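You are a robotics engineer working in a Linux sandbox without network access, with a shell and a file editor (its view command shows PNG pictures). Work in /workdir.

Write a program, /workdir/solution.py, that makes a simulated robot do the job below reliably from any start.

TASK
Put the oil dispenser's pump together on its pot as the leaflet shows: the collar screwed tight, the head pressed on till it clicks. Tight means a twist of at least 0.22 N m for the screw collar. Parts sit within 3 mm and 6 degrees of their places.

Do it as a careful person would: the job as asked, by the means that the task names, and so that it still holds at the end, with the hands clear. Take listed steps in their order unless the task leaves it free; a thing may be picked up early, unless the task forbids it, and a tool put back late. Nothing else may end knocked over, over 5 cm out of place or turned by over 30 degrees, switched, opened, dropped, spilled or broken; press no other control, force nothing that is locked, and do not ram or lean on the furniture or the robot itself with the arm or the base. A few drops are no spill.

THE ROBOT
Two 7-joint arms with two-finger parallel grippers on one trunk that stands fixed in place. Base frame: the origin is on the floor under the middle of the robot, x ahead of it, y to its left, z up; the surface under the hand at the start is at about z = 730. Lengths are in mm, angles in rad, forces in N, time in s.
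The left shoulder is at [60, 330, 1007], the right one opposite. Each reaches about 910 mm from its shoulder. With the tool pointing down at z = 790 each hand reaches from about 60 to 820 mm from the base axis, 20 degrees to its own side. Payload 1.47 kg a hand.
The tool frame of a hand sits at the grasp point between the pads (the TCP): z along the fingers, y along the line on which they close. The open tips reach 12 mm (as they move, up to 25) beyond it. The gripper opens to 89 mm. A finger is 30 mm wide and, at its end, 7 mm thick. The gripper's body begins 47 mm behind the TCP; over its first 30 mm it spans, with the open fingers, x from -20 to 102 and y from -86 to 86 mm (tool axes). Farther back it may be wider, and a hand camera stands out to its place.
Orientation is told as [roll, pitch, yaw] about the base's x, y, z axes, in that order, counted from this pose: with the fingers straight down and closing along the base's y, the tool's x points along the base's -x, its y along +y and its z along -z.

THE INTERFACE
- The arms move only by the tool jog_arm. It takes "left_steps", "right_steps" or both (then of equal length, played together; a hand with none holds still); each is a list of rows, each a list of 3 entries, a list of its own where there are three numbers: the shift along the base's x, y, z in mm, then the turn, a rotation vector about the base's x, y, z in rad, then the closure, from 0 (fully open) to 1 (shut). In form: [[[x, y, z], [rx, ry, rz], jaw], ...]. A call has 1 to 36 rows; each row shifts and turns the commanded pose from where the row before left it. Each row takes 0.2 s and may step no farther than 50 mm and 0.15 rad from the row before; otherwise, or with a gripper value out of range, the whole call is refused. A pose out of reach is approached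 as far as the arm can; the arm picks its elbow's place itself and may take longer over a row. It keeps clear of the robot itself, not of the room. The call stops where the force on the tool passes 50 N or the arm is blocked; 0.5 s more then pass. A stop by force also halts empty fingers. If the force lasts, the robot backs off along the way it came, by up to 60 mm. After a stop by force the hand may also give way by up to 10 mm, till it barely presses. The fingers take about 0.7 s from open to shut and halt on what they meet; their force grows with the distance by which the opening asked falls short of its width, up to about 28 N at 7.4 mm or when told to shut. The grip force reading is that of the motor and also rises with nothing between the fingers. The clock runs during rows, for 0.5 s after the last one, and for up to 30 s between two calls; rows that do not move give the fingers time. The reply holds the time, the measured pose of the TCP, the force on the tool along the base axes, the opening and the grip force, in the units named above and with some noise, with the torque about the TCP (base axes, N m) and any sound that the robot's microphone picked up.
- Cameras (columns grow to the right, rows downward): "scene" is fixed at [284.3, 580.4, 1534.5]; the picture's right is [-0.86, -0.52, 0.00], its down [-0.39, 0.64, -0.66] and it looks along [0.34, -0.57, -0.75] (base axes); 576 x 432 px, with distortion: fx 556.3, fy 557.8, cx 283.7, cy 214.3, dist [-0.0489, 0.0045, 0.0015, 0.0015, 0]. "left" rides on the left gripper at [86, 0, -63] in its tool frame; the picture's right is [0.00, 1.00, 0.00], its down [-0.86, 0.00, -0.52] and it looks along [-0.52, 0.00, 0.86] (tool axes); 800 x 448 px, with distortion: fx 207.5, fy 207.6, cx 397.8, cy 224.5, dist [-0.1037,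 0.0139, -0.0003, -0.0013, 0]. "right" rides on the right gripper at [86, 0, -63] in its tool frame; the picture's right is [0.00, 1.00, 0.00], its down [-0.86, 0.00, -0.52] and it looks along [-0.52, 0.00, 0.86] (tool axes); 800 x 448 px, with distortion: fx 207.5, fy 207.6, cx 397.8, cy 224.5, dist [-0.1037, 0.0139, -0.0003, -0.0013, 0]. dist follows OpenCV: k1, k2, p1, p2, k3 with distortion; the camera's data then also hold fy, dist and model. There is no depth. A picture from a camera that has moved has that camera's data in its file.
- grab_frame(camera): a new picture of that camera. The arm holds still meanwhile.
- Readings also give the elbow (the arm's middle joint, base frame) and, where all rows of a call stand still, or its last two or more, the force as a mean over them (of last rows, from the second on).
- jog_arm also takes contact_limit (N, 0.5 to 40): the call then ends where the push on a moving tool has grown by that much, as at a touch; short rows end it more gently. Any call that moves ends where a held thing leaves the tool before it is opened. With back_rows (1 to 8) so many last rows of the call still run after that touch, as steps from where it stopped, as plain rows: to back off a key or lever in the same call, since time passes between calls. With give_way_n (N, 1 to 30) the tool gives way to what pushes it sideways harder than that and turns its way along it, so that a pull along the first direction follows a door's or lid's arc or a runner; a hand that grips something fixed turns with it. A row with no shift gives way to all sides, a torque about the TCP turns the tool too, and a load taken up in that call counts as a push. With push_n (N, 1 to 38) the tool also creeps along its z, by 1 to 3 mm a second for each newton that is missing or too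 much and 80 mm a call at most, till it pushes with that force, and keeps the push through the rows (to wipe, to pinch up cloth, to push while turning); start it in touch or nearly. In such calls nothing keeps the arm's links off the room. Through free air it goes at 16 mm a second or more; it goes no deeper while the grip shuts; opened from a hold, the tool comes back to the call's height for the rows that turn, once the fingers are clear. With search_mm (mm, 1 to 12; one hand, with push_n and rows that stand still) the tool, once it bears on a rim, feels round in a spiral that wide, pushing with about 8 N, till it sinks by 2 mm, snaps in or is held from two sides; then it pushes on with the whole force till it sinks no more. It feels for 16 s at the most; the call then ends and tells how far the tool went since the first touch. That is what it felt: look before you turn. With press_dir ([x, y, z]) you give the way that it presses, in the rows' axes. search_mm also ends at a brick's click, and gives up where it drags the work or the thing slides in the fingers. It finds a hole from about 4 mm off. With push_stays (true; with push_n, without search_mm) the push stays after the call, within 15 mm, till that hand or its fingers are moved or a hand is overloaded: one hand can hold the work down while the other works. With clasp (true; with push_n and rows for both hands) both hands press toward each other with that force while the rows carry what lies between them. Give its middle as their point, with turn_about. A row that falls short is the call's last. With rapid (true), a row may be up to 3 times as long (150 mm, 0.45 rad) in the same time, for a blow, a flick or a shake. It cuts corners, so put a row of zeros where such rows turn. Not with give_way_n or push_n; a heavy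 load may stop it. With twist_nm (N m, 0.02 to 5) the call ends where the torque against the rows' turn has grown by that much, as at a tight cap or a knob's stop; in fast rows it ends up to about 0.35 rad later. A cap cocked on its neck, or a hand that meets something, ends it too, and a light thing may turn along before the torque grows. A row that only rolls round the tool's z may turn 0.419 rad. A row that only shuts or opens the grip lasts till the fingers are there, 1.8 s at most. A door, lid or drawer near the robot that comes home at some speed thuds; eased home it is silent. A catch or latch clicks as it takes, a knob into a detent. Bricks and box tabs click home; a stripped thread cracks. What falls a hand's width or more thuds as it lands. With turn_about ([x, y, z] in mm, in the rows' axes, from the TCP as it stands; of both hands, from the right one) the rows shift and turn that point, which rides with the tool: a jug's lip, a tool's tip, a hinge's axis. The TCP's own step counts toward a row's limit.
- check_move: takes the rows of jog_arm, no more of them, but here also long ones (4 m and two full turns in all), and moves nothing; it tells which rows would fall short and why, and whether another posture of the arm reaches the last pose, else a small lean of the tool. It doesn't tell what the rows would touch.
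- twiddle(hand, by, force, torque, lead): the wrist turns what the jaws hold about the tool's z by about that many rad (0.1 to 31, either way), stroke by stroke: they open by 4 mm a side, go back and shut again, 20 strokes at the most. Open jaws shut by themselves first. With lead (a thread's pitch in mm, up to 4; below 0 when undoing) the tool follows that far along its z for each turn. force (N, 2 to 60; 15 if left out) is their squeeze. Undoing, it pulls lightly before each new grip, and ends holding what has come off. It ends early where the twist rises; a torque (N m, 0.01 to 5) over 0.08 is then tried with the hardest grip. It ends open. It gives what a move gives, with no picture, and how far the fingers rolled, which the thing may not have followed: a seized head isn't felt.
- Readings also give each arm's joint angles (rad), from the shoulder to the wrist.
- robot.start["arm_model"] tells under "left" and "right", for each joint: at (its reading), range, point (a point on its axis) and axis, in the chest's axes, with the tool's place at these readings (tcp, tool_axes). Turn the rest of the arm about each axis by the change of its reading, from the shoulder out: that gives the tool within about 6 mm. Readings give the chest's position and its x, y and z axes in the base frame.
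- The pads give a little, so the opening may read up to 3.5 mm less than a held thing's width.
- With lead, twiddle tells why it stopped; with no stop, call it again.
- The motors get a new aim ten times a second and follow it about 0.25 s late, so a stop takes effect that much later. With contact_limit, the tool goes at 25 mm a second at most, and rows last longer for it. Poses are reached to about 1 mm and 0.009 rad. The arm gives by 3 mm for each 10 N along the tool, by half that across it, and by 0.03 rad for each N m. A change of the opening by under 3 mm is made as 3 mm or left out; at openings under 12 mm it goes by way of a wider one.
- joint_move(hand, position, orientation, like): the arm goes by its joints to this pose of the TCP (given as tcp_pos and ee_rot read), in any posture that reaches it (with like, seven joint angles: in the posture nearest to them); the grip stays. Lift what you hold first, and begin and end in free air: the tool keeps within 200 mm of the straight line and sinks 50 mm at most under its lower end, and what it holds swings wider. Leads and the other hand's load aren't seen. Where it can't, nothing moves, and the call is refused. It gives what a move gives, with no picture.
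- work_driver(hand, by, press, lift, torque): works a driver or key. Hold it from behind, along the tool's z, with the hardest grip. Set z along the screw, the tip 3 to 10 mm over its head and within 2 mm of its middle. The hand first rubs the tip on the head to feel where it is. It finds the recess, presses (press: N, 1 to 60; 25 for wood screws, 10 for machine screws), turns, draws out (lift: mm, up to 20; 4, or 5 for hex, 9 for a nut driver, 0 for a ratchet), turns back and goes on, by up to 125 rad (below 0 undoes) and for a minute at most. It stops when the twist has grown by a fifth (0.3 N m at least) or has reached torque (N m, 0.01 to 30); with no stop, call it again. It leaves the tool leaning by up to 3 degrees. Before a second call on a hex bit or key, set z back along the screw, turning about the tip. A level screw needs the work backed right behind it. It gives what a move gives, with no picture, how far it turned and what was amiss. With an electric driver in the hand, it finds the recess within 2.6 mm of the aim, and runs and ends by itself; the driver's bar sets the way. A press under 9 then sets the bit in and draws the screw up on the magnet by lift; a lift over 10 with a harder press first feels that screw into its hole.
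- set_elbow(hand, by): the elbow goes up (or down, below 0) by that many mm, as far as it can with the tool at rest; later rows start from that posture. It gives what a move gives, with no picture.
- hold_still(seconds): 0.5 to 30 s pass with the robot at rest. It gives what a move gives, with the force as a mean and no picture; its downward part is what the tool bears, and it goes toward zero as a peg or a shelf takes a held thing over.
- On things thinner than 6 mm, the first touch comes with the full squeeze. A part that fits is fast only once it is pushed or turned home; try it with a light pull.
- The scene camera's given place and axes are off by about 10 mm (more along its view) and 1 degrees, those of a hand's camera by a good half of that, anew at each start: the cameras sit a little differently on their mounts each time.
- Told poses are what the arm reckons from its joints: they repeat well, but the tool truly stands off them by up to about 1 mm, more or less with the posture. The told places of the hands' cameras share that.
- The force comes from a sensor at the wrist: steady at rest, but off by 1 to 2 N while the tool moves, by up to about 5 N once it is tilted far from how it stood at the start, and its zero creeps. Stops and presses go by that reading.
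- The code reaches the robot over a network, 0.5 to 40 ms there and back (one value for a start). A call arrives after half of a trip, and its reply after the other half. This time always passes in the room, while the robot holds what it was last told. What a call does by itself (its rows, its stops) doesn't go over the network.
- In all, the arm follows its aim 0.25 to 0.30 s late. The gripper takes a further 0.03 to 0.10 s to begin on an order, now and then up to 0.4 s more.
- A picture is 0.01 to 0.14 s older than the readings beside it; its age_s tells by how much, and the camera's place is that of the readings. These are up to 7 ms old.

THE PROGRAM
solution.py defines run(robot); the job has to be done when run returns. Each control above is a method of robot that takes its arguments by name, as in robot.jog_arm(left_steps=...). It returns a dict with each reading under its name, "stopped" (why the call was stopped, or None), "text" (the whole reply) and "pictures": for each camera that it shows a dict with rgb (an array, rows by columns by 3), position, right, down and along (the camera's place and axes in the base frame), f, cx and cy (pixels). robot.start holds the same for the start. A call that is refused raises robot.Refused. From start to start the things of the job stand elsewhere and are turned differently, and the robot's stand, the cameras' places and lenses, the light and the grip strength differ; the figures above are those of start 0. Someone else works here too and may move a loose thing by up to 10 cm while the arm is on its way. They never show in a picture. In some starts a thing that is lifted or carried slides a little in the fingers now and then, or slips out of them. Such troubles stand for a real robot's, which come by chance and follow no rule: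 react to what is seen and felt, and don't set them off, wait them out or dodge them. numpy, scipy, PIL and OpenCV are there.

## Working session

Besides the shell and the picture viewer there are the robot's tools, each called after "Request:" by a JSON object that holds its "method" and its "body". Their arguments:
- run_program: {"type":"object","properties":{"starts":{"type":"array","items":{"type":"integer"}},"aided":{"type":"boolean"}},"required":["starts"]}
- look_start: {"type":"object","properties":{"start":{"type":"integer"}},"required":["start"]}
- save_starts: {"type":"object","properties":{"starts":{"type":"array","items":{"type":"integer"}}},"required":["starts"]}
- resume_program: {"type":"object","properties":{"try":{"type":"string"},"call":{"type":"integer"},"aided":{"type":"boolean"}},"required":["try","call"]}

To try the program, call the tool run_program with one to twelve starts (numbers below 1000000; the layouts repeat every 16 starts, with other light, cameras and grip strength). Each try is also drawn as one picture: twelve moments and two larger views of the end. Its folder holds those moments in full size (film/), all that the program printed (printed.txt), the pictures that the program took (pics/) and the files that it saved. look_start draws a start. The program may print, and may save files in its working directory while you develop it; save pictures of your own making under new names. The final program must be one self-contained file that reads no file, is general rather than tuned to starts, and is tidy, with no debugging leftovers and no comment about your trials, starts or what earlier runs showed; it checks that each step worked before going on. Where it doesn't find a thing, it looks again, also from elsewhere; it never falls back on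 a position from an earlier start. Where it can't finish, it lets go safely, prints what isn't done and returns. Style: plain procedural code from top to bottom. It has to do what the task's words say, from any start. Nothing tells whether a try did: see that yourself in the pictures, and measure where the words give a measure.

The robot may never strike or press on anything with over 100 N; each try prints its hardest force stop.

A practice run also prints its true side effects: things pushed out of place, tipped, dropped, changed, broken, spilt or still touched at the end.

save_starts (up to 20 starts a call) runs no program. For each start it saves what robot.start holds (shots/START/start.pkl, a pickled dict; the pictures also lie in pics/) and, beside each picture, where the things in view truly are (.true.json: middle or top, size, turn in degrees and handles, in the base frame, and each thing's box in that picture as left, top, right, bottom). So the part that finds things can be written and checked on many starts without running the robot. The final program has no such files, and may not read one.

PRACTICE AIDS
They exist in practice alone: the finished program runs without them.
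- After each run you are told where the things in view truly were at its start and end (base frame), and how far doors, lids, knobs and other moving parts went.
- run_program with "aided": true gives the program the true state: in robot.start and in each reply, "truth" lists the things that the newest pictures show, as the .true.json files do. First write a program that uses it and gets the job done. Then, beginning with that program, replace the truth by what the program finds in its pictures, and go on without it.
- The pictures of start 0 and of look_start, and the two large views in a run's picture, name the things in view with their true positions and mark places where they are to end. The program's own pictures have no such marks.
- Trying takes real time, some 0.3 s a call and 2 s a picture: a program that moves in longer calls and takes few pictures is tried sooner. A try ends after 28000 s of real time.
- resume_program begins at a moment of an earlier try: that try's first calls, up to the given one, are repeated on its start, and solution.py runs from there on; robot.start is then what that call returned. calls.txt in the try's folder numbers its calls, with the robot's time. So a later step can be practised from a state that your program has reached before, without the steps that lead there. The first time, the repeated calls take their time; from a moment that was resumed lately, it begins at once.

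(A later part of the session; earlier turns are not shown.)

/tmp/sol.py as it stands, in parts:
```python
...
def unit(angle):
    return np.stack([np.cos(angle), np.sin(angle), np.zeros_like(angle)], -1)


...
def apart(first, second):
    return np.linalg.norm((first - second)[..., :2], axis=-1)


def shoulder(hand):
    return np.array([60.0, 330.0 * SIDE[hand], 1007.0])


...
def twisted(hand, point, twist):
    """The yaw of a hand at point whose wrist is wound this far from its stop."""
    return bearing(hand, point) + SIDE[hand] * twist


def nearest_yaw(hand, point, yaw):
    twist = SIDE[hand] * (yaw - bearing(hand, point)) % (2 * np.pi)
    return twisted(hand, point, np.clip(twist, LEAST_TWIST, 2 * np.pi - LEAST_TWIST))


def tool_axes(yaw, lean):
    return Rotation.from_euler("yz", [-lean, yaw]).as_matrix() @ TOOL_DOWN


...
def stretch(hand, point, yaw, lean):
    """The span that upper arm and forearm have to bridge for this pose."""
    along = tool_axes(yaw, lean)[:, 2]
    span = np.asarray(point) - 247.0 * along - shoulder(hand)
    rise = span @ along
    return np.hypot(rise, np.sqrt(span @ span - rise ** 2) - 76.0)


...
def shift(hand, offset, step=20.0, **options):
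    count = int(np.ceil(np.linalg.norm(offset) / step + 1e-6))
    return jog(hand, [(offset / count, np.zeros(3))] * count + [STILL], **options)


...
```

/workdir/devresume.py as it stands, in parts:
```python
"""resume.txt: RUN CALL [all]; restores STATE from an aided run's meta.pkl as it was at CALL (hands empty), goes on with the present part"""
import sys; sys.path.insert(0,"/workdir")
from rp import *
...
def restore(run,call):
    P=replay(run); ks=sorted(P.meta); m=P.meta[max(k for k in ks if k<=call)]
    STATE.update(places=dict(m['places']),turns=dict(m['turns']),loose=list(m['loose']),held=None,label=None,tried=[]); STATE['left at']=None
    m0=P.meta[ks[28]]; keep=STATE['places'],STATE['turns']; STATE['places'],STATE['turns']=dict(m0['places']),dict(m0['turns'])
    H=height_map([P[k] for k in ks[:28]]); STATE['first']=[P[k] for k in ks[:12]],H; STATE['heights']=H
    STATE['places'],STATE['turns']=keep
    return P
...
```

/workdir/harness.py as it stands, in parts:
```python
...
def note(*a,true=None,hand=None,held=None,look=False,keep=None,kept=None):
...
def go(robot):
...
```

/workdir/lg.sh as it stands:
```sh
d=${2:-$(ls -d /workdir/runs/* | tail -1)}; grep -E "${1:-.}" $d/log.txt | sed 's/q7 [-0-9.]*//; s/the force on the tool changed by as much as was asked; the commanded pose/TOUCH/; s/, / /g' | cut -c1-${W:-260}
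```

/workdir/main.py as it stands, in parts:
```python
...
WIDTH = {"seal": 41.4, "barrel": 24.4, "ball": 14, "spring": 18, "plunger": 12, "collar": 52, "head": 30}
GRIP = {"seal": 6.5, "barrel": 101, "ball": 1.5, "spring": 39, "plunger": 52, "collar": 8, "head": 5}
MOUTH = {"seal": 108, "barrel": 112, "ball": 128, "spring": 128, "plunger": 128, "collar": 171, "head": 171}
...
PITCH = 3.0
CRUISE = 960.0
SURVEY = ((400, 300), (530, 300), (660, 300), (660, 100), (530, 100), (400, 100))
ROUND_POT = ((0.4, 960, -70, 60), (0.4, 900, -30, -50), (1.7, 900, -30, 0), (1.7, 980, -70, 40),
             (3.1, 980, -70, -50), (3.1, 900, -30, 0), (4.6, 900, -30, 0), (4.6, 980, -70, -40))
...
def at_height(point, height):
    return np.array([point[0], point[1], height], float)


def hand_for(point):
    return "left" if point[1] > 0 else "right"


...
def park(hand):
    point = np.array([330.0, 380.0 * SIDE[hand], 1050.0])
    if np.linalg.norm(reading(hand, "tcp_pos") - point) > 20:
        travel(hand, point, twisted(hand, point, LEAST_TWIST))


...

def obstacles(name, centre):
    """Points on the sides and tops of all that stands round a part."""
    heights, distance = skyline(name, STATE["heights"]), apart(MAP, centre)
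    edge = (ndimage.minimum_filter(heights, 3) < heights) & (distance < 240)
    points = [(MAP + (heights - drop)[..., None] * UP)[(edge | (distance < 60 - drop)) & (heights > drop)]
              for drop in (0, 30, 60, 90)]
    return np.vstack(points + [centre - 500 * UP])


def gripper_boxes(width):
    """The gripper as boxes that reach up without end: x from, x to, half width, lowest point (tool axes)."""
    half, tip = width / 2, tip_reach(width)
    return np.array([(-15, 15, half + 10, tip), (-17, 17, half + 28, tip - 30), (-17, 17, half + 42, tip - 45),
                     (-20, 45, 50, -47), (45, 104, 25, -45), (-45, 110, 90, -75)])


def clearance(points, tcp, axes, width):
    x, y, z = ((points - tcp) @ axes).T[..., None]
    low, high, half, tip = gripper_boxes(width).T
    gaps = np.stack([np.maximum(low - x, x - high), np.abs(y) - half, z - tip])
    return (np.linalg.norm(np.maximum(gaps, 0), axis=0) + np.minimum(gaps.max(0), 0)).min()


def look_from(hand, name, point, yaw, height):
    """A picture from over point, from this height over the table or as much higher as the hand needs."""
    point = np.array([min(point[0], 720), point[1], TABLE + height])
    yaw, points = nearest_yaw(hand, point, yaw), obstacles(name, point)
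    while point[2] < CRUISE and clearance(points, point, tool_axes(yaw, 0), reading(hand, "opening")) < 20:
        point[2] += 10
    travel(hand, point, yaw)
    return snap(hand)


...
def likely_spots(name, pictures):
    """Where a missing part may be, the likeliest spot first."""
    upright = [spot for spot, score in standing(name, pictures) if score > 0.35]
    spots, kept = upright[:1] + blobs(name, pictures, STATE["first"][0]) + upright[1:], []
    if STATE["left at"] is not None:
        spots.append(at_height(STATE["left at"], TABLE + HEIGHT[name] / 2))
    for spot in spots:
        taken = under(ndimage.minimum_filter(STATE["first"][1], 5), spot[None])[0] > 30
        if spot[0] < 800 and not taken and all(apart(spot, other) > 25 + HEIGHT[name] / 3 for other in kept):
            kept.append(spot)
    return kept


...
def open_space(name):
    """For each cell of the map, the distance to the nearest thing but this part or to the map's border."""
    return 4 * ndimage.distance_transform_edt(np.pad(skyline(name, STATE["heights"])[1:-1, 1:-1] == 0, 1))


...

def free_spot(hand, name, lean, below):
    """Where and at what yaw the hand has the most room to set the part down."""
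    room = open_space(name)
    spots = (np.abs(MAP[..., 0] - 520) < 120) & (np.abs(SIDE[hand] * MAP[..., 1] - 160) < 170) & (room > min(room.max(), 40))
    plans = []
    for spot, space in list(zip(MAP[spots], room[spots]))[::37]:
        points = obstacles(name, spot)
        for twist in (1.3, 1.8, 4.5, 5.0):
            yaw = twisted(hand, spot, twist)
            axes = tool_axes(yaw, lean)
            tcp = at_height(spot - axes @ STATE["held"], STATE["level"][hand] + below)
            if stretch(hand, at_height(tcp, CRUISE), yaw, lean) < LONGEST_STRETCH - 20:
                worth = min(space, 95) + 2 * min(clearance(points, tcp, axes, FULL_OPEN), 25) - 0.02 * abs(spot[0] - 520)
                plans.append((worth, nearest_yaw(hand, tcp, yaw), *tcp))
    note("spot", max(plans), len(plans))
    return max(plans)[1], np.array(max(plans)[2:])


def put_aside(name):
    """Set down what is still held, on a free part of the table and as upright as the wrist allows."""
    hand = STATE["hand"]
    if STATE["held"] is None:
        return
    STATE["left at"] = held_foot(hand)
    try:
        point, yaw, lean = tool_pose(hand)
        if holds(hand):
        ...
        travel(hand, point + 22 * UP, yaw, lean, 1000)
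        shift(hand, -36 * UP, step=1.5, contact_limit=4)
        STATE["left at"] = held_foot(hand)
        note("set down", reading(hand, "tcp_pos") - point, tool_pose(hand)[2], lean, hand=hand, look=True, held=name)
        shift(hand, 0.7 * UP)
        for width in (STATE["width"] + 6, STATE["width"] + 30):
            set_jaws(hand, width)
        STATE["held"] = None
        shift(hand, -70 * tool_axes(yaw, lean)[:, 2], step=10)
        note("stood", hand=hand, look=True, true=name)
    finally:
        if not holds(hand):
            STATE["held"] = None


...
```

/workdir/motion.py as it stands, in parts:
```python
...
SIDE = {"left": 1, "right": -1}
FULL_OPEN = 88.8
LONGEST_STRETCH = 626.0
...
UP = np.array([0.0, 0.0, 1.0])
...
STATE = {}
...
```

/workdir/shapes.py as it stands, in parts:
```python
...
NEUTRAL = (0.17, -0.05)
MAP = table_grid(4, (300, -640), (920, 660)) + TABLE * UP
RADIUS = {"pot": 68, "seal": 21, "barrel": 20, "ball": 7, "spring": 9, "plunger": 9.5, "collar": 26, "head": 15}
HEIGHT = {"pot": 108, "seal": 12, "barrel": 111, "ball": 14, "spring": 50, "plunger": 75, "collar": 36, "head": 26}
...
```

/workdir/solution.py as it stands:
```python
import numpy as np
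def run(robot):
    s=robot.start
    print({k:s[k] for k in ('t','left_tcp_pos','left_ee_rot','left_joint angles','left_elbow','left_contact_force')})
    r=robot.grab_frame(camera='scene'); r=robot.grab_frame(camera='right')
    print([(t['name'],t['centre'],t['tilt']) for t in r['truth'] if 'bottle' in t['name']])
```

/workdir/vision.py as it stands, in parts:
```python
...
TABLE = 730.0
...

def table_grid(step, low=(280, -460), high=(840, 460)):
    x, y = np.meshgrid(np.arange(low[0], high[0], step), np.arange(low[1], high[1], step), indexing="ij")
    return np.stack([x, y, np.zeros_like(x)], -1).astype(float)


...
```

View /tmp/a.png

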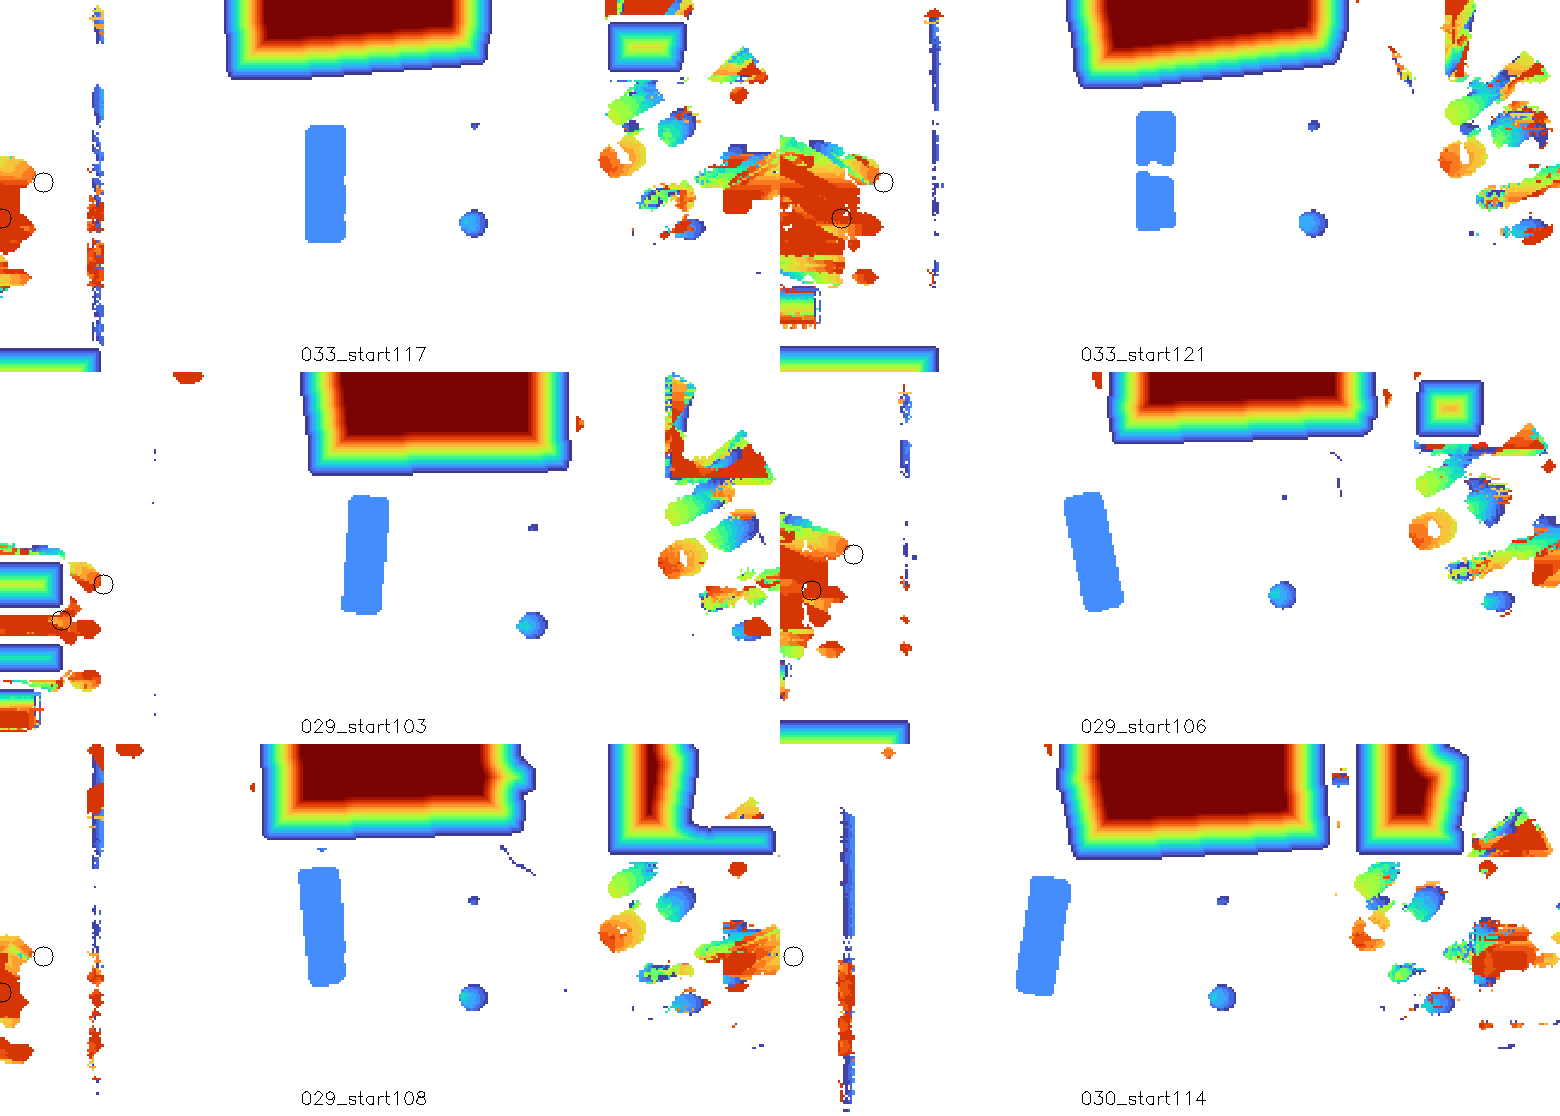

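```bash
cd /workdir && sed -i 's/MAP = table_grid(4, (300, -640), (920, 660))/MAP = table_grid(4, (300, -540), (920, 470))/' shapes.py && sed -i 's/def table_grid(step, low=(280, -460), high=(840, 460))/def table_grid(step, low=(280, -460), high=(880, 460))/' vision.py && python - <<'E'
s=open('main.py').read()
def rep(a,b):
    global s
    assert s.count(a)==1,a
    s=s.replace(a,b)
rep('''def obstacles(name, centre):
    """Points on the sides and tops of all that stands round a part."""''','''def obstacles(name, centre, reach=240):
    """Points on the sides and tops of all that stands round a part."""''')
rep("(distance < 240)","(distance < reach)")
rep('''    """The gripper as boxes that reach up without end: x from, x to, half width, lowest point (tool axes)."""''',
'''    """Gripper and wrist as boxes that reach back by HAND_LENGTH: x from, x to, half width, lowest point (tool axes)."""''')
rep("(45, 104, 25, -45), (-45, 110, 90, -75)])","(45, 104, 25, -45), (-45, 110, 90, -75), (-45, 125, 125, -190)])")
rep("np.abs(y) - half, z - tip])","np.abs(y) - half, np.maximum(z - tip, -HAND_LENGTH - z)])")
rep("CRUISE = 960.0\n","CRUISE = 960.0\nHAND_LENGTH = 350.0\n")
rep("point = np.array([min(point[0], 720), point[1], TABLE + height])","point = np.array([min(point[0], 720), np.clip(point[1], -470, 400), TABLE + height])")
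rep('''        if spot[0] < 800 and not taken and all(apart(spot, other) > 25 + HEIGHT[name] / 3 for other in kept):''',
'''        beyond = apart(spot, shoulder(hand_for(spot))) > 850
        if not taken and not beyond and all(apart(spot, other) > 25 + HEIGHT[name] / 3 for other in kept):''')
a=s.index("def free_spot"); b=s.index("def put_aside")
s=s[:a]+'''def free_spot(hand, name, lean, below):
    """Where and at what yaw hand and wrist have the most room to set the part down, keeping over the mapped table."""
    room, plans = open_space(name), []
    spots = (np.abs(MAP[..., 0] - 510) < 130) & (np.abs(SIDE[hand] * MAP[..., 1] - 120) < 240) & (room > min(room.max(), 40))
    borders = [MAP[::3, end] + height * UP for end in (0, -1) for height in range(0, 240, 40)]
    points = np.vstack([obstacles(name, shoulder(hand), np.inf)[::2]] + borders)
    for (spot, space), twist in product(list(zip(MAP[spots], room[spots]))[::37], (1.3, 1.55, 1.8, 4.5, 4.75, 5.0)):
        yaw = twisted(hand, spot, twist)
        axes = tool_axes(yaw, lean)
        tcp = at_height(spot - axes @ STATE["held"], STATE["level"][hand] + below)
        if stretch(hand, at_height(tcp, CRUISE), yaw, lean) < LONGEST_STRETCH - 20:
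            gap = clearance(points, tcp, axes, FULL_OPEN)
            worth = min(space, 95) + 2 * min(gap, 30) + 6 * min(gap - 10, 0) - 0.02 * abs(spot[0] - 520)
            plans.append((worth, nearest_yaw(hand, tcp, yaw), *tcp))
            note("+", gap, space, twist, keep=plans)
    note("spot", max(plans), len(plans), kept=max(plans))
    return max(plans)[1], np.array(max(plans)[2:])


'''+s[b:]
rep("shift(hand, -70 * tool_axes(yaw, lean)[:, 2], step=10)","shift(hand, -55 * tool_axes(yaw, lean)[:, 2], step=10)")
open('main.py','w').write(s)
E
cat > /tmp/fs.py <<'E'
import sys,time; sys.path.insert(0,'/workdir')
from rp import *
import devresume
from multiprocessing import Pool
def one(r):
    out=[]; harness.log=lambda *a: out.append(' '.join(map(str,a)))
    P=devresume.restore(r,100); out.clear()
    for name,lean in (('seal',-1.25),('barrel',-1.25)):
        if name=='barrel': STATE['places'].pop('seal',None)
        for hand in SIDE:
            STATE['held']=np.array([0,0,20. if name=='seal' else 10]); t=time.time()
            free_spot(hand,name,lean,8 if name=='seal' else 55); o=out[-1]
            out[-1]='%s %s %s %s %.0fs'%(name[0],hand[0],o.split('(')[1].split(')')[0].split()[2:4],o.split('station')[1],time.time()-t)
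    return r[-3:]+' '+' | '.join(out)
R=[os.path.basename(d) for d in sorted(glob.glob('/workdir/runs/029*')+glob.glob('/workdir/runs/030*')+glob.glob('/workdir/runs/033_start117'))]
with Pool(4) as p:
    for l in p.imap(one,R): print(l.replace("'",""))
E
nproc; python /tmp/fs.py
```

```text
2
103 s l [380.56, 160.85]  (26.28 92.00 4.50) 2s | s r [427.37, 121.15]  (36.31 72.11 4.75) 1s | b l [470.41, 338.64]  (35.71 105.68 4.50) 2s | b r [415.57, 116.35]  (58.73 100.00 4.75) 1s
105 s l [446.73, -105.57]  (52.55 96.00 4.75) 1s | s r [401.66, -180.08]  (34.60 112.00 4.50) 1s | b l [512.69, 255.11]  (35.03 136.24 4.50) 1s | b r [430.70, -172.12]  (30.36 100.32 4.50) 1s
106 s l [456.25, -33.33]  (30.49 95.08 5.00) 1s | s r [452.88, 31.48]  (37.20 96.17 4.50) 1s | b l [482.39, 338.65]  (35.10 95.08 4.50) 1s | b r [460.44, 25.74]  (43.43 96.17 4.50) 1s
107 s l [379.04, 219.27]  (13.33 88.00 4.50) 1s | s r [378.92, 108.27]  (38.40 56.00 4.75) 1s | b l [393.40, 298.87]  (29.14 96.00 4.50) 1s | b r [389.94, -318.74]  (37.07 92.00 5.00) 1s
108 s l [386.15, -56.22]  (30.68 89.44 5.00) 2s | s r [376.65, -164.79]  (46.99 88.00 4.50) 1s | b l [431.23, 199.79]  (36.05 107.63 4.50) 2s | b r [411.62, 100.46]  (62.06 96.83 4.75) 1s
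109 s l [388.85, 164.64]  (27.38 100.00 4.50) 1s | s r [431.38, 125.16]  (63.48 88.00 4.50) 1s | b l [394.43, 172.32]  (31.09 100.00 4.50) 1s | b r [439.69, 120.58]  (55.36 88.00 4.50) 1s
110 s l [381.39, -120.11]  (97.19 96.00 4.75) 1s | s r [399.04, -293.68]  (25.46 93.72 4.50) 2s | b l [390.42, -115.67]  (71.81 96.00 5.00) 1s | b r [440.37, -251.23]  (33.30 96.83 4.50) 2s
111 s l [374.40, 98.76]  (-1.20 59.46 4.50) 1s | s r [376.56, -16.97]  (3.14 59.46 4.50) 2s | b l [412.34, 255.24]  (38.32 96.17 4.50) 1s | b r [410.26, -330.67]  (30.75 101.98 5.00) 1s
112 s l [385.02, 329.26]  (11.47 88.00 4.50) 1s | s r [370.75, 115.92]  (56.70 84.00 4.75) 1s | b l [392.35, 259.24]  (29.50 96.00 4.50) 1s | b r [379.38, 111.96]  (53.16 84.00 4.75) 1s
113 s l [408.68, 246.49]  (30.44 116.00 4.50) 1s | s r [386.98, 112.39]  (83.94 96.83 4.75) 1s | b l [447.89, 227.45]  (34.09 152.00 4.50) 2s | b r [395.49, 108.19]  (83.94 96.83 4.75) 1s
114 s l [371.29, 129.90]  (12.40 48.17 4.50) 1s | s r [367.04, 80.53]  (37.43 44.00 4.50) 1s | b l [413.11, 78.96]  (14.28 84.85 5.00) 1s | b r [389.28, -294.91]  (34.68 92.00 4.50) 1s
115 s l [397.66, -120.44]  (56.07 88.00 4.75) 1s | s r [416.72, -325.31]  (30.02 120.00 4.50) 1s | b l [398.71, 346.60]  (38.06 100.00 4.50) 1s | b r [489.36, -290.88]  (37.01 100.96 4.50) 1s
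116 s l [392.88, 64.77]  (13.47 43.08 1.80) 1s | s r [423.32, 121.06]  (54.58 96.00 4.50) 0s | b l [506.46, 342.64]  (27.61 92.78 4.50) 1s | b r [431.66, 116.53]  (45.60 96.00 4.50) 0s
117 s l [428.81, -15.37]  (32.41 118.93 4.50) 1s | s r [453.99, -27.20]  (43.17 99.04 4.50) 1s | b l [454.33, 334.66]  (36.54 124.00 4.50) 1s | b r [464.64, 5.99]  (32.88 98.79 4.50) 1s
```

```bash
cd /workdir && grep -h -A1 " spot " runs/0[23]*/log.txt | grep -v "^--" | cut -c1-120 | grep -B1 "set down" | grep -v "^--" | paste - - | awk '{$1="";print}' | cut -c1-170 | head -40; grep -h -A2 " spot " runs/0[23]*/log.txt | grep -c "set down"
```

```text
 spot (135.04 -3.83 394.71 -52.28 752.14) 116 #1301 set down [0.39 0.08 7.36] -1.25 -1.25 | r F[ 0.3 -0.7 0. ] T[-0.01 0.05 0.01] op51.6 | TRUE(old) [ 409. -128.
 spot (140.46 -1.29 405.86 -334.57 776.67) 120 #1492 set down [ 0.84 0.17 -0.87] 0.07 0.07 | r F[ 0.8 -0.7 -0.2] T[ 0.09 0.15 -0.02] op52.3 | TRUE(old) [ 409. -128.
 spot (135.04 -3.83 394.28 -51.93 752.14) 116 #1674 set down [0.72 0.03 4.56] -1.25 -1.25 | r F[ 0.4 -0.8 -0.4] T[-0.01 0.06 0.02] op53.5 | TRUE(old) [ 409. -128.
 spot (140.46 -1.29 404.08 -328.27 762.09) 120 #1874 set down [ 0.22 -0.53 3.51] 0.00 0.00 | r F[ 0.7 -0.9 -0.7] T[ 0.12 0.14 -0.01] op50.9 | TRUE(old) [ 409. -128.
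 spot (63.80 1.46 408.46 212.20 752.47) 60 #430 set down [ 0.54 0.1 12.73] -1.22 -1.22 | l F[-0.2 0.5 1. ] T[ 0.14 -0.1 0.02] op30.1 | TRUE [396.18 168.15 74
 spot (143.96 -3.81 448.32 19.67 752.29) 318 #796 set down [ 0.88 -0.07 3.81] -1.25 -1.25 | r F[-0.5 -1.2 1.3] T[0.13 0.06 0.15] op29.1 | TRUE [469.94 4.93 759.
 spot (117.96 -1.79 399.20 -349.14 753.30) 135 #425 set down [-0.2 -0.26 0.1 ] -1.22 -1.22 | r F[ 1.2 -1. 1.4] T[-0.15 0.08 0.18] op18.5 | TRUE [ 404. -328. 745
39
```

```bash
cd /workdir && for d in runs/0[23]*/; do [ -f $d/log.txt ] && grep -h -A3 " spot " $d/log.txt | grep -E " spot |set down" | cut -c1-100 | sed 's/|.*F\[/F[/' | paste - - ; done | cut -c1-170 | head -50
```

```text
#989 spot (143.72 4.41 449.62 275.24 763.77) 323	#995 set down [0.38 0.16 0.23] -1.21 -1.21 F[-0.3  0.4  0.3] T[ 0.02 -0.01 -0.04] op17.5 | TRUE 
#1091 spot (144.84 4.81 512.03 243.68 794.12) 340	#1096 set down [ 0.37  0.42 -0.52] 0.00 0.00 F[-0.1 -0.1  0.5] T[0.   0.03 0.03] op18.5 | TRUE [
#1294 spot (135.04 -3.83 394.71 -52.28 752.14) 116	#1301 set down [0.39 0.08 7.36] -1.25 -1.25 F[ 0.3 -0.7  0. ] T[-0.01  0.05  0.01] op51.6 | TRUE
#1486 spot (140.46 -1.29 405.86 -334.57 776.67) 120	#1492 set down [ 0.84  0.17 -0.87] 0.07 0.07 F[ 0.8 -0.7 -0.2] T[ 0.09  0.15 -0.02] op52.3 | TRU
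#1667 spot (135.04 -3.83 394.28 -51.93 752.14) 116	#1674 set down [0.72 0.03 4.56] -1.25 -1.25 F[ 0.4 -0.8 -0.4] T[-0.01  0.06  0.02] op53.5 | TRUE
#1868 spot (140.46 -1.29 404.08 -328.27 762.09) 120	#1874 set down [ 0.22 -0.53  3.51] 0.00 0.00 F[ 0.7 -0.9 -0.7] T[ 0.12  0.14 -0.01] op50.9 | TRU
#95 spot (142.68 -4.49 397.79 -300.00 830.53) 188	#134 spot (142.92 1.77 410.24 348.25 829.60) 108
#195 spot (145.00 -4.24 507.45 -183.39 830.53) 310	
#94 spot (144.84 -4.45 504.68 -280.60 829.46) 179	#134 spot (145.00 1.52 521.54 224.36 830.08) 324
#91 spot (128.34 -1.34 418.48 -183.71 830.43) 147	#126 spot (128.34 -1.34 418.34 -183.08 830.43) 147
#191 spot (125.28 -4.99 411.74 -301.27 830.43) 116	
#111 spot (145.00 -4.27 507.85 -198.11 829.54) 340	#177 spot (144.92 -4.29 504.30 -206.08 829.54) 267
#96 spot (143.88 -3.80 441.20 25.75 829.44) 221	#132 spot (143.88 -3.80 441.65 25.41 829.44) 277
#201 spot (143.24 -1.30 439.67 -155.91 829.44) 251	
#203 spot (132.96 4.94 415.90 308.41 760.61) 96	#207 set down [ 0.9   0.19 -0.01] 0.00 0.00 F[-0.5  0.2  1. ] T[-0.03 -0.06 -0.01] op40.8 | TRUE
#333 spot (63.30 1.46 408.94 216.63 752.38) 60	#339 set down [10.16 -0.13 28.42] -1.24 -1.22 F[-0.1  0.3  0.4] T[ 0.1  -0.09 -0.01] op29.6 | TR
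#425 spot (63.80 1.46 408.46 212.20 752.47) 60	#430 set down [ 0.54  0.1  12.73] -1.22 -1.22 F[-0.2  0.5  1. ] T[ 0.14 -0.1   0.02] op30.1 | TR
#514 spot (68.01 1.46 408.49 212.51 754.09) 60	#521 set down [-0.49  0.59 26.01] -1.13 -1.12 F[-2.4  2.1  5.5] T[ 0.12 -0.05 -0.06] op28.5 | TR
#610 spot (143.88 -4.71 463.89 -188.03 765.55) 244	#615 set down [0.31 0.03 0.35] -1.07 -1.07 F[ 0.1 -0.8  1.2] T[ 0.13  0.   -0.02] op29.6 | TRUE 
#712 spot (144.12 -1.00 474.90 -198.30 760.02) 256	#716 set down [-0.4   0.   -0.42] 0.09 0.09 F[ 0.3 -0.6  0.9] T[0.08 0.04 0.  ] op30.1 | TRUE [ 
#188 spot (145.00 4.82 520.07 247.38 794.95) 272	#193 set down [ 0.63  0.22 -0.45] -0.01 -0.01 F[-0.1 -0.1 -0.1] T[ 0.02 -0.01 -0.01] op18.4 | TR
#330 spot (142.84 -1.75 412.01 -311.96 760.01) 196	#334 set down [ 0.79  0.36 -0.71] 0.00 0.00 F[-0.1 -0.1  0.3] T[ 0.02 -0.02 -0.01] op30.1 | TRUE
#197 spot (143.32 4.94 436.17 307.25 857.42) 108	#204 set down [ 0.33  0.25 -0.52] -0.00 0.00 F[0.  0.2 0.3] T[-0.03  0.03  0.01] op23.9 | TRUE [
#337 spot (144.92 -0.97 516.00 -176.00 754.63) 320	#341 set down [-0.7  -0.    1.87] -0.00 0.00 F[ 0.4  0.1 -0.1] T[ 0.    0.06 -0.01] op13.9 | TRU
#192 spot (143.40 4.98 439.89 324.41 808.19) 132	#201 set down [0.51 0.09 0.61] 0.00 0.00 F[-0.6  0.3  0.7] T[-0.06 -0.1   0.03] op12.2 | TRUE [4
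#391 spot (116.86 -4.99 402.75 -332.33 760.28) 197	#396 set down [-0.45 -0.27 -1.78] -1.22 -1.22 F[-0.4  0.2  0.1] T[ 0.05 -0.15  0.01] op51.7 | TR
#482 spot (131.94 -4.99 407.23 -316.83 752.39) 202	#488 set down [ 0.27 -0.37  0.31] -1.17 -1.17 F[-0.3 -0.2  0.2] T[ 0.04 -0.15 -0.01] op51.7 | TR
#591 spot (143.48 -1.22 444.03 -300.08 760.77) 224	#595 set down [ 0.27 -0.12 -0.47] -0.01 0.00 F[ 0.1  0.4 -0.1] T[-0.05  0.03 -0.01] op51.3 | TRU
#220 spot (143.96 -4.06 470.02 -138.62 762.64) 280	#224 set down [-0.62  0.32  2.16] -0.30 -0.30 F[ 0.   0.  -0.1] T[0. 0. 0.] op13.1 | TRUE [ 466.
#592 spot (144.20 -0.85 471.19 -117.93 760.46) 324	#598 set down [ 0.21 -0.47 -0.26] 0.20 0.20 F[-0.2  0.2  0.2] T[-0.01 -0.04  0.03] op29.6 | TRUE
#274 spot (143.96 -0.61 474.19 -0.36 777.66) 272	#282 set down [ 0.41 -0.54 -0.66] -0.30 -0.30 F[ 0.5 -0.1  0.2] T[0.   0.08 0.02] op17.9 | TRUE 
#706 spot (144.68 -1.21 500.93 -283.76 761.69) 348	#712 set down [0.07 0.76 1.71] 0.44 0.44 F[0.1 0.  0.9] T[0.07 0.04 0.  ] op29.4 | TRUE [ 513.02
#792 spot (143.96 -3.81 448.32 19.67 752.29) 318	#796 set down [ 0.88 -0.07  3.81] -1.25 -1.25 F[-0.5 -1.2  1.3] T[0.13 0.06 0.15] op29.1 | TRUE 
#222 spot (142.68 -1.29 403.73 -327.06 758.82) 216	#228 set down [0.07 0.26 0.38] 0.45 0.45 F[ 0.8  0.2 -0.2] T[-0.04  0.11 -0.05] op13.9 | TRUE [ 
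#113 spot (144.11 -1.01 555.64 -179.44 764.44) 276	#117 set down [-0.14 -0.16 -3.14] -0.08 -0.08 F[ 0.2 -0.2  0.2] T[ 0.02  0.02 -0.01] op41.6 | TR
#778 spot (143.16 4.97 426.59 325.30 765.24) 236	#784 set down [ 0.41  0.1  -0.74] 0.18 0.18 F[-1.3  1.  -0.1] T[-0.13 -0.19  0.01] op30.1 | TRUE
#259 spot (127.84 4.31 403.53 243.84 752.21) 132	#265 set down [-0.33  0.46  3.79] -1.24 -1.25 F[-1.2 -0.5  0.1] T[ 0.01 -0.07 -0.13] op29.7 | TR
#640 spot (142.84 4.15 389.09 163.95 762.98) 148	#646 set down [ 0.21 -0.25 -2.28] 0.27 0.27 F[ 0.3 -0.7  1. ] T[ 0.1  -0.02 -0.02] op11.9 | TRUE
#736 spot (142.84 4.15 398.20 178.29 776.09) 148	#743 set down [ 0.1  -0.19  0.01] -1.10 -1.10 F[-1.2 -2.   0.4] T[ 0.13 -0.09  0.03] op11.9 | TR
#416 spot (117.96 -1.79 399.20 -349.14 753.30) 135	#425 set down [-0.2  -0.26  0.1 ] -1.22 -1.22 F[ 1.2 -1.   1.4] T[-0.15  0.08  0.18] op18.5 | TR
#310 spot (145.00 -1.10 515.24 -226.68 755.49) 384	#316 set down [ 0.16 -0.12  1.51] 0.00 0.00 F[-0.6  0.8  0.9] T[-0.12 -0.09  0.01] op14.0 | TRUE
#574 spot (145.00 4.98 523.34 307.74 796.00) 245	#580 set down [ 0.26 -0.14  0.9 ] -0.95 -0.95 F[-0.5  0.7  0.4] T[-0.02  0.   -0.06] op12.0 | TR
#518 spot (143.40 -1.62 438.82 -285.05 798.58) 210	#526 set down [ 0.28 -0.55 -0.18] -1.19 -1.19 F[-0.3  0.3  0.5] T[-0.06 -0.11 -0.1 ] op10.8 | TR
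#736 spot (143.40 -1.62 439.26 -275.71 777.87) 246	#743 set down [0.14 0.31 0.33] -1.19 -1.19 F[-0.4  0.2  0.3] T[-0.08 -0.12 -0.11] op48.8 | TRUE 
#791 spot (143.00 1.73 416.67 325.03 792.38) 148	#797 set down [ 0.03 -0.13  2.12] -1.26 -1.25 F[ 0.2 -0.7  0.2] T[ 0.03  0.01 -0.02] op23.6 | TR
#215 spot (143.96 -4.06 470.20 -138.86 760.55) 276	#219 set down [-0.1   0.46  3.05] -0.30 -0.30 F[-0.4  0.4  0.2] T[-0.03 -0.06  0.02] op13.4 | TR
#589 spot (143.88 -0.78 454.12 -90.18 759.47) 320	#595 set down [-0.42  0.58 -0.17] 0.20 0.20 F[-0.2  0.3  0.9] T[-0.03 -0.02  0.01] op29.4 | TRUE
```

```bash
cd /workdir && python - <<'E'
s=open('main.py').read()
def rep(a,b):
    global s
    assert s.count(a)==1,a
    s=s.replace(a,b)
rep('''    point = np.array([330.0, 380.0 * SIDE[hand], 1050.0])
''','''    point = PARKING * (1, SIDE[hand], 1)
''')
rep("HAND_LENGTH = 350.0\n","HAND_LENGTH = 350.0\nPARKING = np.array([330.0, 380.0, 1050.0])\n")
rep('''    borders = [MAP[::3, end] + height * UP for end in (0, -1) for height in range(0, 240, 40)]
    points = np.vstack([obstacles(name, shoulder(hand), np.inf)[::2]] + borders)
''','''    parked = at_height(PARKING * (1, -SIDE[hand], 1), TABLE) + 100 * unit(np.linspace(0, 2 * np.pi, 30))
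    walls = [line + height * UP for line in (MAP[::3, 0], MAP[::3, -1], parked) for height in range(0, 240, 40)]
    points = np.vstack([obstacles(name, shoulder(hand), np.inf)[::2]] + walls)
''')
rep('''"""Where and at what yaw hand and wrist have the most room to set the part down, keeping over the mapped table."""''',
'''"""Where and at what yaw to set the part down, so that the wrist keeps off all things and within the map's sides."""''')
rep("(1.3, 1.55, 1.8, 4.5, 4.75, 5.0)","(1.3, 1.55, 1.8, 4.5, 4.75, 5.0)")
open('main.py','w').write(s)
E
python /tmp/fs.py
```

```text
103 s l [380.56, 160.85]  (26.28 92.00 4.50) 1s | s r [375.11, -122.07]  (20.31 73.76 4.50) 1s | b l [470.41, 338.64]  (35.71 105.68 4.50) 2s | b r [387.95, 21.03]  (48.82 93.04 4.50) 1s
105 s l [372.57, 164.84]  (37.78 84.00 4.50) 1s | s r [401.66, -180.08]  (34.60 112.00 4.50) 1s | b l [512.69, 255.11]  (35.03 136.24 4.50) 2s | b r [430.70, -172.12]  (30.36 100.32 4.50) 1s
106 s l [426.47, 191.59]  (32.91 105.60 4.50) 1s | s r [426.56, -70.60]  (34.07 117.10 4.50) 1s | b l [482.39, 338.65]  (35.10 95.08 4.50) 1s | b r [453.59, -89.00]  (30.72 99.04 4.50) 1s
107 s l [379.04, 219.27]  (13.33 88.00 4.50) 1s | s r [373.72, -192.05]  (5.73 84.00 4.50) 1s | b l [393.40, 298.87]  (29.14 96.00 4.50) 1s | b r [389.94, -318.74]  (37.07 92.00 5.00) 1s
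108 s l [379.58, -49.51]  (36.41 89.44 4.50) 2s | s r [376.65, -164.79]  (46.99 88.00 4.50) 1s | b l [431.23, 199.79]  (36.05 107.63 4.50) 2s | b r [383.87, 28.89]  (48.39 92.00 4.50) 1s
109 s l [388.85, 164.64]  (27.38 100.00 4.50) 1s | s r [383.10, -219.24]  (13.10 92.00 4.50) 1s | b l [394.43, 172.32]  (31.09 100.00 4.50) 1s | b r [387.55, -227.62]  (13.10 92.00 4.50) 1s
110 s l [371.23, -68.88]  (31.26 88.00 4.50) 1s | s r [399.04, -293.68]  (25.46 93.72 4.50) 2s | b l [379.61, -64.44]  (31.26 88.00 4.50) 1s | b r [440.37, -251.23]  (33.30 96.83 4.50) 2s
111 s l [374.40, 98.76]  (-1.20 59.46 4.50) 1s | s r [376.56, -16.97]  (3.14 59.46 4.50) 2s | b l [412.34, 255.24]  (38.32 96.17 4.50) 1s | b r [410.26, -330.67]  (30.75 101.98 5.00) 2s
112 s l [385.02, 329.26]  (11.47 88.00 4.50) 1s | s r [373.72, -192.05]  (8.12 84.00 4.50) 1s | b l [392.35, 259.24]  (29.50 96.00 4.50) 1s | b r [384.95, -283.02]  (25.79 88.00 4.50) 1s
113 s l [408.68, 246.49]  (30.44 116.00 4.50) 2s | s r [371.90, 18.05]  (59.94 88.00 4.50) 1s | b l [447.89, 227.45]  (34.09 152.00 4.50) 2s | b r [379.95, 13.02]  (59.94 88.00 4.50) 1s
114 s l [371.29, 129.90]  (12.40 48.17 4.50) 1s | s r [367.04, 80.53]  (26.28 44.00 4.50) 1s | b l [413.11, 78.96]  (14.28 84.85 5.00) 1s | b r [389.28, -294.91]  (34.68 92.00 4.50) 1s
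115 s l [397.78, 270.07]  (13.08 104.00 4.50) 1s | s r [416.72, -325.31]  (30.02 120.00 4.50) 1s | b l [398.71, 346.60]  (38.06 100.00 4.50) 1s | b r [489.36, -290.88]  (37.01 100.96 4.50) 1s
116 s l [392.88, 64.77]  (13.47 43.08 1.80) 1s | s r [383.34, 73.09]  (19.31 50.60 4.50) 1s | b l [506.46, 342.64]  (27.61 92.78 4.50) 1s | b r [391.67, 68.55]  (19.23 50.60 4.50) 0s
117 s l [423.75, 222.91]  (32.72 127.31 4.50) 1s | s r [418.43, -70.73]  (39.95 101.98 4.50) 1s | b l [454.33, 334.66]  (36.54 124.00 4.50) 1s | b r [425.21, -77.37]  (43.34 101.98 4.50) 1s
```

```bash
cd /workdir && for d in runs/0*/; do if [ -f $d/log.txt ]; then grep -H -E "left the tool|has slid|slipped" $d/log.txt | grep -v injected | grep SETBACK | cut -c1-150; fi; grep -H -E "left the tool|has slid|slipped" $d/printed.txt 2>/dev/null | cut -c1-130; done | sed 's/runs\///' | head -50; echo; grep -H " slide " runs/0*/log.txt | grep -v "slide \[0. 0. 0.\] 0.00" | cut -c1-200 | sed 's/runs\///; s/|.*TRUE/ TRUE/' | head -30
```

```text
025_start49//log.txt:#685 SETBACK the left arm was stopped (stopped in row 5 (left hand): the held thing left the tool; the commanded pose is now
025_start49//printed.txt:Looking again: the left arm was stopped (stopped in row 5 (left hand): the held thing left the tool;
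027_start61//log.txt:#247 SETBACK the left arm was stopped (stopped in row 4 (left hand): the held thing left the tool; the commanded pose is now
027_start61//printed.txt:Looking again: the left arm was stopped (stopped in row 4 (left hand): the held thing left the tool;
028_start106//printed.txt:Looking again: the head has slid in the fingers.
029_start106//log.txt:#628 SETBACK the right arm was stopped (stopped in row 5 (right hand): the held thing left the tool; the commanded pose is 
029_start106//printed.txt:Looking again: the right arm was stopped (stopped in row 5 (right hand): the held thing left the to
030_start111//log.txt:#109 SETBACK the seal has slid in the fingers | r F[ 0.3 -0.2  0.4] T[ 0.03  0.05 -0.01] op41.6 | TRUE [589.  58. 860.] yaw
030_start111//log.txt:#774 SETBACK the head has slid in the fingers | l F[-1.1  1.1 -0.5] T[-0.14 -0.15 -0.02] op30.1 | TRUE [588.59  57.31 905. 
030_start111//printed.txt:Looking again: the seal has slid in the fingers.
030_start111//printed.txt:Looking again: the head has slid in the fingers.
032_start117//printed.txt:Looking again: the right arm was stopped (stopped in row 3 (right hand): the held thing left the to
032_start117//printed.txt:Looking again: the left arm was stopped (stopped in row 8 (left hand): the held thing left the tool
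032_start117//printed.txt:Looking again: the seal has slid in the fingers.
032_start117//printed.txt:Looking again: the left arm was stopped (stopped in row 10 (left hand): the held thing left the too
032_start117//printed.txt:Looking again: the left arm was stopped (stopped in row 6 (left hand): the held thing left the tool
032_start119//printed.txt:Looking again: the barrel has slid in the fingers.

025_start48/log.txt:#246 slide [ 2.  0. -3.] 0.00  TRUE [559.  93. 881.] yaw 78 tilt 1 inhand err [-0.93  0.57  1.65]
025_start48/log.txt:#283 slide [0. 0. 2.] 0.00  TRUE [560.  91. 878.] yaw -114 tilt 1 inhand err [ 0.04  0.38 -0.41]
027_start61/log.txt:#437 slide [ 0.    0.   -3.01] -0.02  TRUE [485. -45. 883.] yaw 155 tilt 1 inhand err [0.71 0.02 0.75]
029_start108/log.txt:#407 slide [-2.    0.    1.95] -0.03  TRUE [552.  -6. 879.] yaw -102 tilt 1 inhand err [ 1.55  0.14 -0.5 ]
029_start108/log.txt:#447 slide [0. 0. 2.] 0.00  TRUE [551.  -5. 920.] yaw 15 tilt 0 inhand err [-0.44  0.82  0.6 ]
030_start111/log.txt:#109 slide [-3.    0.    2.96] -0.08  TRUE [589.  58. 860.] yaw 28 tilt 0 inhand err [ 3.25  0.51 -3.06]
030_start111/log.txt:#774 slide [0.99 0.   4.81] 0.18  TRUE [588.59  57.31 905.  ] yaw -100 tilt 11 inhand err [-1.68  1.34 13.43]
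```

```bash
cd /workdir && sed -i 's/GRIP = {"seal": 6.5,/GRIP = {"seal": 3,/' main.py && grep -n '^GRIP' main.py && printf 'import sys; sys.path.insert(0,"/workdir")\nfrom devresume import run\n' > solution.py && echo "033_start121 560" > resume.txt && python - <<'E'
import sys; sys.path.insert(0,'/workdir')
import devresume
from rp import *
harness.log=lambda *a:None
devresume.restore('033_start121',560); print(STATE['loose'],STATE['places'],STATE['label'])
E
```

```text
7:GRIP = {"seal": 3, "barrel": 101, "ball": 1.5, "spring": 39, "plunger": 52, "collar": 8, "head": 5}
['head'] {'pot': array([636.67, -83.16, 729.63]), 'head': array([ 760.84, -367.91,  730.  ])} None
```

Request:
{"method": "resume_program", "body": {"try": "032_start121", "call": 648, "aided": true}}

```text
start 121: the program ran to its end; ended at 1343 s after 236 calls; force stops 0; side effects: none; picture: runs/035_start121/film.png
truly, at the start (base frame, mm): dispenser pot middle [636.0, -83.0, 784.0], turned -93.0 degrees; neck seal middle [459.0, -134.0, 736.0], turned 154.0 degrees; pump barrel middle [577.0, 118.0, 785.0], turned -118.0 degrees; valve ball middle [735.0, -137.0, 737.0], turned 16.0 degrees; pump spring middle [639.0, -222.0, 755.0], turned 166.0 degrees; pump plunger middle [633.0, 33.0, 773.0], turned -90.0 degrees; screw collar middle [460.0, 31.0, 748.0], turned 93.0 degrees; pump head middle [787.0, -358.0, 743.0], turned 109.0 degrees; ball rest middle [546.0, -230.0, 734.0], turned 90.0 degrees; drying block middle [633.0, 33.0, 743.0], turned -90.0 degrees; small coconut oil bottle middle [456.0, 487.0, 788.0], turned -110.0 degrees; small coconut oil bottle middle [536.0, 487.0, 788.0], turned -90.0 degrees
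truly, at the end (base frame, mm): dispenser pot middle [636.0, -83.0, 784.0], turned -93.0 degrees; pump plunger middle [637.0, -83.0, 863.0], turned 143.0 degrees; screw collar middle [636.0, -83.0, 844.0], turned 59.0 degrees; pump head middle [610.0, -81.0, 904.0], turned -94.0 degrees; ball rest middle [546.0, -230.0, 734.0], turned 90.0 degrees; drying block middle [633.0, 33.0, 743.0], turned -90.0 degrees; small coconut oil bottle middle [456.0, 487.0, 788.0], turned -110.0 degrees; leaflet middle [886.0, -46.0, 863.0], turned -83.0 degrees; small coconut oil bottle middle [536.0, 487.0, 788.0], turned -90.0 degrees; strainer cover middle [656.0, -480.0, 777.0], turned 90.0 degrees; small coconut oil bottle middle [616.0, 487.0, 788.0], turned -70.0 degrees; green price rail middle [556.0, 558.0, 756.0], turned 0.0 degrees; clogged mesh middle [736.0, -480.0, 761.0], turned 90.0 degrees; sign board middle [556.0, 600.0, 769.0], turned 0.0 degrees; new mesh middle [586.0, -530.0, 761.0], turned 90.0 degrees; board holder middle [556.0, 600.0, 742.0], turned -90.0 degrees
```

```bash
cd /workdir; W=210 ./lg.sh "SETBACK|rescue|pose|MOVED|pushed|put |inspect|END|set down|blob|find|plan|gripped|spot|jog_arm|spout|label" runs/035_start121 | head -50
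```

```text
#590 find pot (([628. -82. 730.] 0.94) ([652. -94. 730.] 0.72))
#590 find head (([ 829. -340.  730.] 0.65))
#590 blob head [ 816. -332.  764.] 0.62
#590 blob head [ 852. -348.  737.] 0.35
#590 blob head [ 892. -324.  737.] 0.23
#621 pose head 0.78 [ 827.59 -340.03  730.45] [-0.  0.  1.] [0.93 0.36 0.  ] | TRUE [ 828.79 -338.68  730.  ] yaw 111 tilt 0
#621 plan head None
#621 rescue head (31.04 5.03 right [ 826.72 -340.53  763.52] 6.81 0.45 30) PUSH (-inf -inf) contact,fall,undone,station (20 0.00 0.00 8.00)
#631 gripped head [13.56  0.   30.04] 0.45 | r F[-0.1  0.4  0.4] T[-0.06  0.02 -0.02] op29.4 | TRUE [ 828.79 -338.68  730.  ] yaw 111 tilt 0 inhand err [-1.35  0.67  1.15]
#635 spot (153.96 -0.86 467.45 -139.35 763.29) 756 contact,fall,undone,station (36.36 96.33 1.30)
#645   MOVED pump head [844.0 -329.0 980.0] -> [484.0 -164.0 743.0] tilt 0
#644 set down [ 0.35 -0.15  0.41] 0.45 0.45 | r F[-0.8 -0.1  1.1] T[ 0.02 -0.03  0.02] op29.4 | TRUE [ 469.69 -141.1   730.  ] yaw 32 tilt 0 inhand err [-1.27  0.45  1.43]
#679 find pot (([628. -82. 730.] 0.94) ([652. -94. 730.] 0.73))
#679 find head (([ 469. -142.  730.] 0.79) ([ 478. -172.  730.] 0.15))
#679 blob head [ 468. -136.  752.] 0.80
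#679 blob head [ 488. -172.  752.] 0.46
#708 pose head 0.80 [ 468.7  -140.84  730.46] [0. 0. 1.] [ 0.54 -0.84  0.  ] | TRUE [ 468.69 -141.1   730.  ] yaw 32 tilt 0
#708 plan head (14.66 25.36 right -1.24 0.00)
#733 gripped head [-0.54 -0.   30.91] -0.00 | r F[0.4 0.  0.7] T[-0.02  0.05  0.  ] op29.4 | TRUE [ 470.09 -140.86  730.  ] yaw 31 tilt 0 inhand err [-0.14  0.77 -0.31]
#754   jog_arm t=1282 ['heard: snap']
#754 put head depth 159.6 | r F[-5.5 -1.8 20.1] T[-0.06  0.2   0.  ] op29.4
#772 inspect head [ -0.14  -0.74 159.72] [-0.01  0.    1.  ] support 0.49 | TRUE [636.2  -83.29 890.  ] yaw 97 tilt 1
#772 label -93.00 | TRUE [636. -83. 730.] yaw -93 tilt 0
#772 spout 96.79 | TRUE [636.2  -83.29 890.  ] yaw 97 tilt 1
#796 inspect head [  0.67  -0.73 159.74] [-0.01  0.02  1.  ] support 0.49 | TRUE [636.93 -82.88 890.  ] yaw -94 tilt 1
#796 label -93.00 | TRUE [636. -83. 730.] yaw -93 tilt 0
#796 spout -94.78 | TRUE [636.93 -82.88 890.  ] yaw -94 tilt 1
END calls 796 pics 63 real 383 sim 1342.8 {'jog_arm': 296 'grab_frame': 62 'set_elbow': 6} cpu 21
```

```bash
cd /workdir; cat devroles.py; cat roles.txt
```

```text
"""roles.txt: one line per process: 'plain' | 'drop a,b' (full job, injected drops) | 'only a,b' (rescue practice) ; name may end in ! (tilted release)"""
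import sys, os, fcntl; sys.path.insert(0,"/workdir")
import harness, main
from main import *
def take_role():
    with open('/workdir/roles.txt','r+') as f:
        fcntl.flock(f,fcntl.LOCK_EX); L=f.read().split('\n'); f.seek(0); f.truncate(); f.write('\n'.join(L[1:]))
    return (L[0].split()+['plain',''])[:2] if L[0].strip() else ['plain','']
def drop(hand,name,tilted):
    rng=np.random.default_rng(int(abs(STATE['places']['pot'][0])*1000)+len(name)+harness.H['n'])
    tcp,yaw,lean=tool_pose(hand); pot=STATE['places']['pot']; way=(pot-tcp)*(1,1,0); way/=np.linalg.norm(way)
    far=apart(pot,tcp); p=at_height(tcp,CRUISE); travel(hand,p,yaw,lean)
    p=p+way*max(far-90,0)*rng.uniform(0,1); move(hand,p,nearest_yaw(hand,p,yaw),lean)
    if tilted: travel(hand,p,twisted(hand,p,1.57),0); move(hand,p,twisted(hand,p,1.57),-rng.uniform(.3,1.2))
    STATE['closure'][hand]=float(1-(WIDTH[name]+12)/FULL_OPEN)
    jog(hand,[(rng.uniform(10,30)*way,np.zeros(3))]*4); set_jaws(hand,0)
    note('DROPPED',name,hand=hand,look=True,true=name)
    raise RuntimeError('injected drop')
def run(robot):
    mode,names=take_role(); harness.log('ROLE',mode,names)
    todo={n.rstrip('!'):n.endswith('!') for n in names.split(',') if n and n!='plain'}; order=list(todo)
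    put_in0,finish0,run0=main.put_in,main.finish,main.run
    def put_in(hand,name):
        if name in todo: drop(hand,name,todo.pop(name))
        if mode!='only': return put_in0(hand,name)
        note('RECOVERED',name,hand=hand,held=name); main.put_aside(name); STATE['keep']=at_height(STATE['left at'],TABLE)
    main.put_in=put_in
    if mode=='only':
        fit0=main.fit_part
        def finish(name):
            if 'keep' not in STATE: raise RuntimeError('not found')
            STATE['places'][name]=STATE.pop('keep')
        def fit(_):
            for name in order:
                STATE['loose']=[name]+[n for n in ORDER if n!=name]
                try: fit0(name)
                except RuntimeError as e: note('GAVE UP',name,e)
            STATE['loose']=['x']
        main.finish,main.fit_part=finish,fit
    harness.go(robot)
```

```bash
cd /workdir && python - <<'E'
s=open('devroles.py').read()
s=s.replace("    harness.go(robot)\n","""    if mode=='first':
        fit1=main.fit_part
        def fit(name):
            if name=='ball': raise RuntimeError('practice ends')
            fit1(name)
        main.fit_part=fit
    harness.go(robot)
""")
open('devroles.py','w').write(s)
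E
printf 'first seal!,barrel\n%.0s' 1 2 3 4 5 6 > roles.txt; cat roles.txt; printf 'import sys; sys.path.insert(0,"/workdir")\nfrom devroles import run\n' > solution.py
```

```text
first seal!,barrel
first seal!,barrel
first seal!,barrel
first seal!,barrel
first seal!,barrel
first seal!,barrel
```

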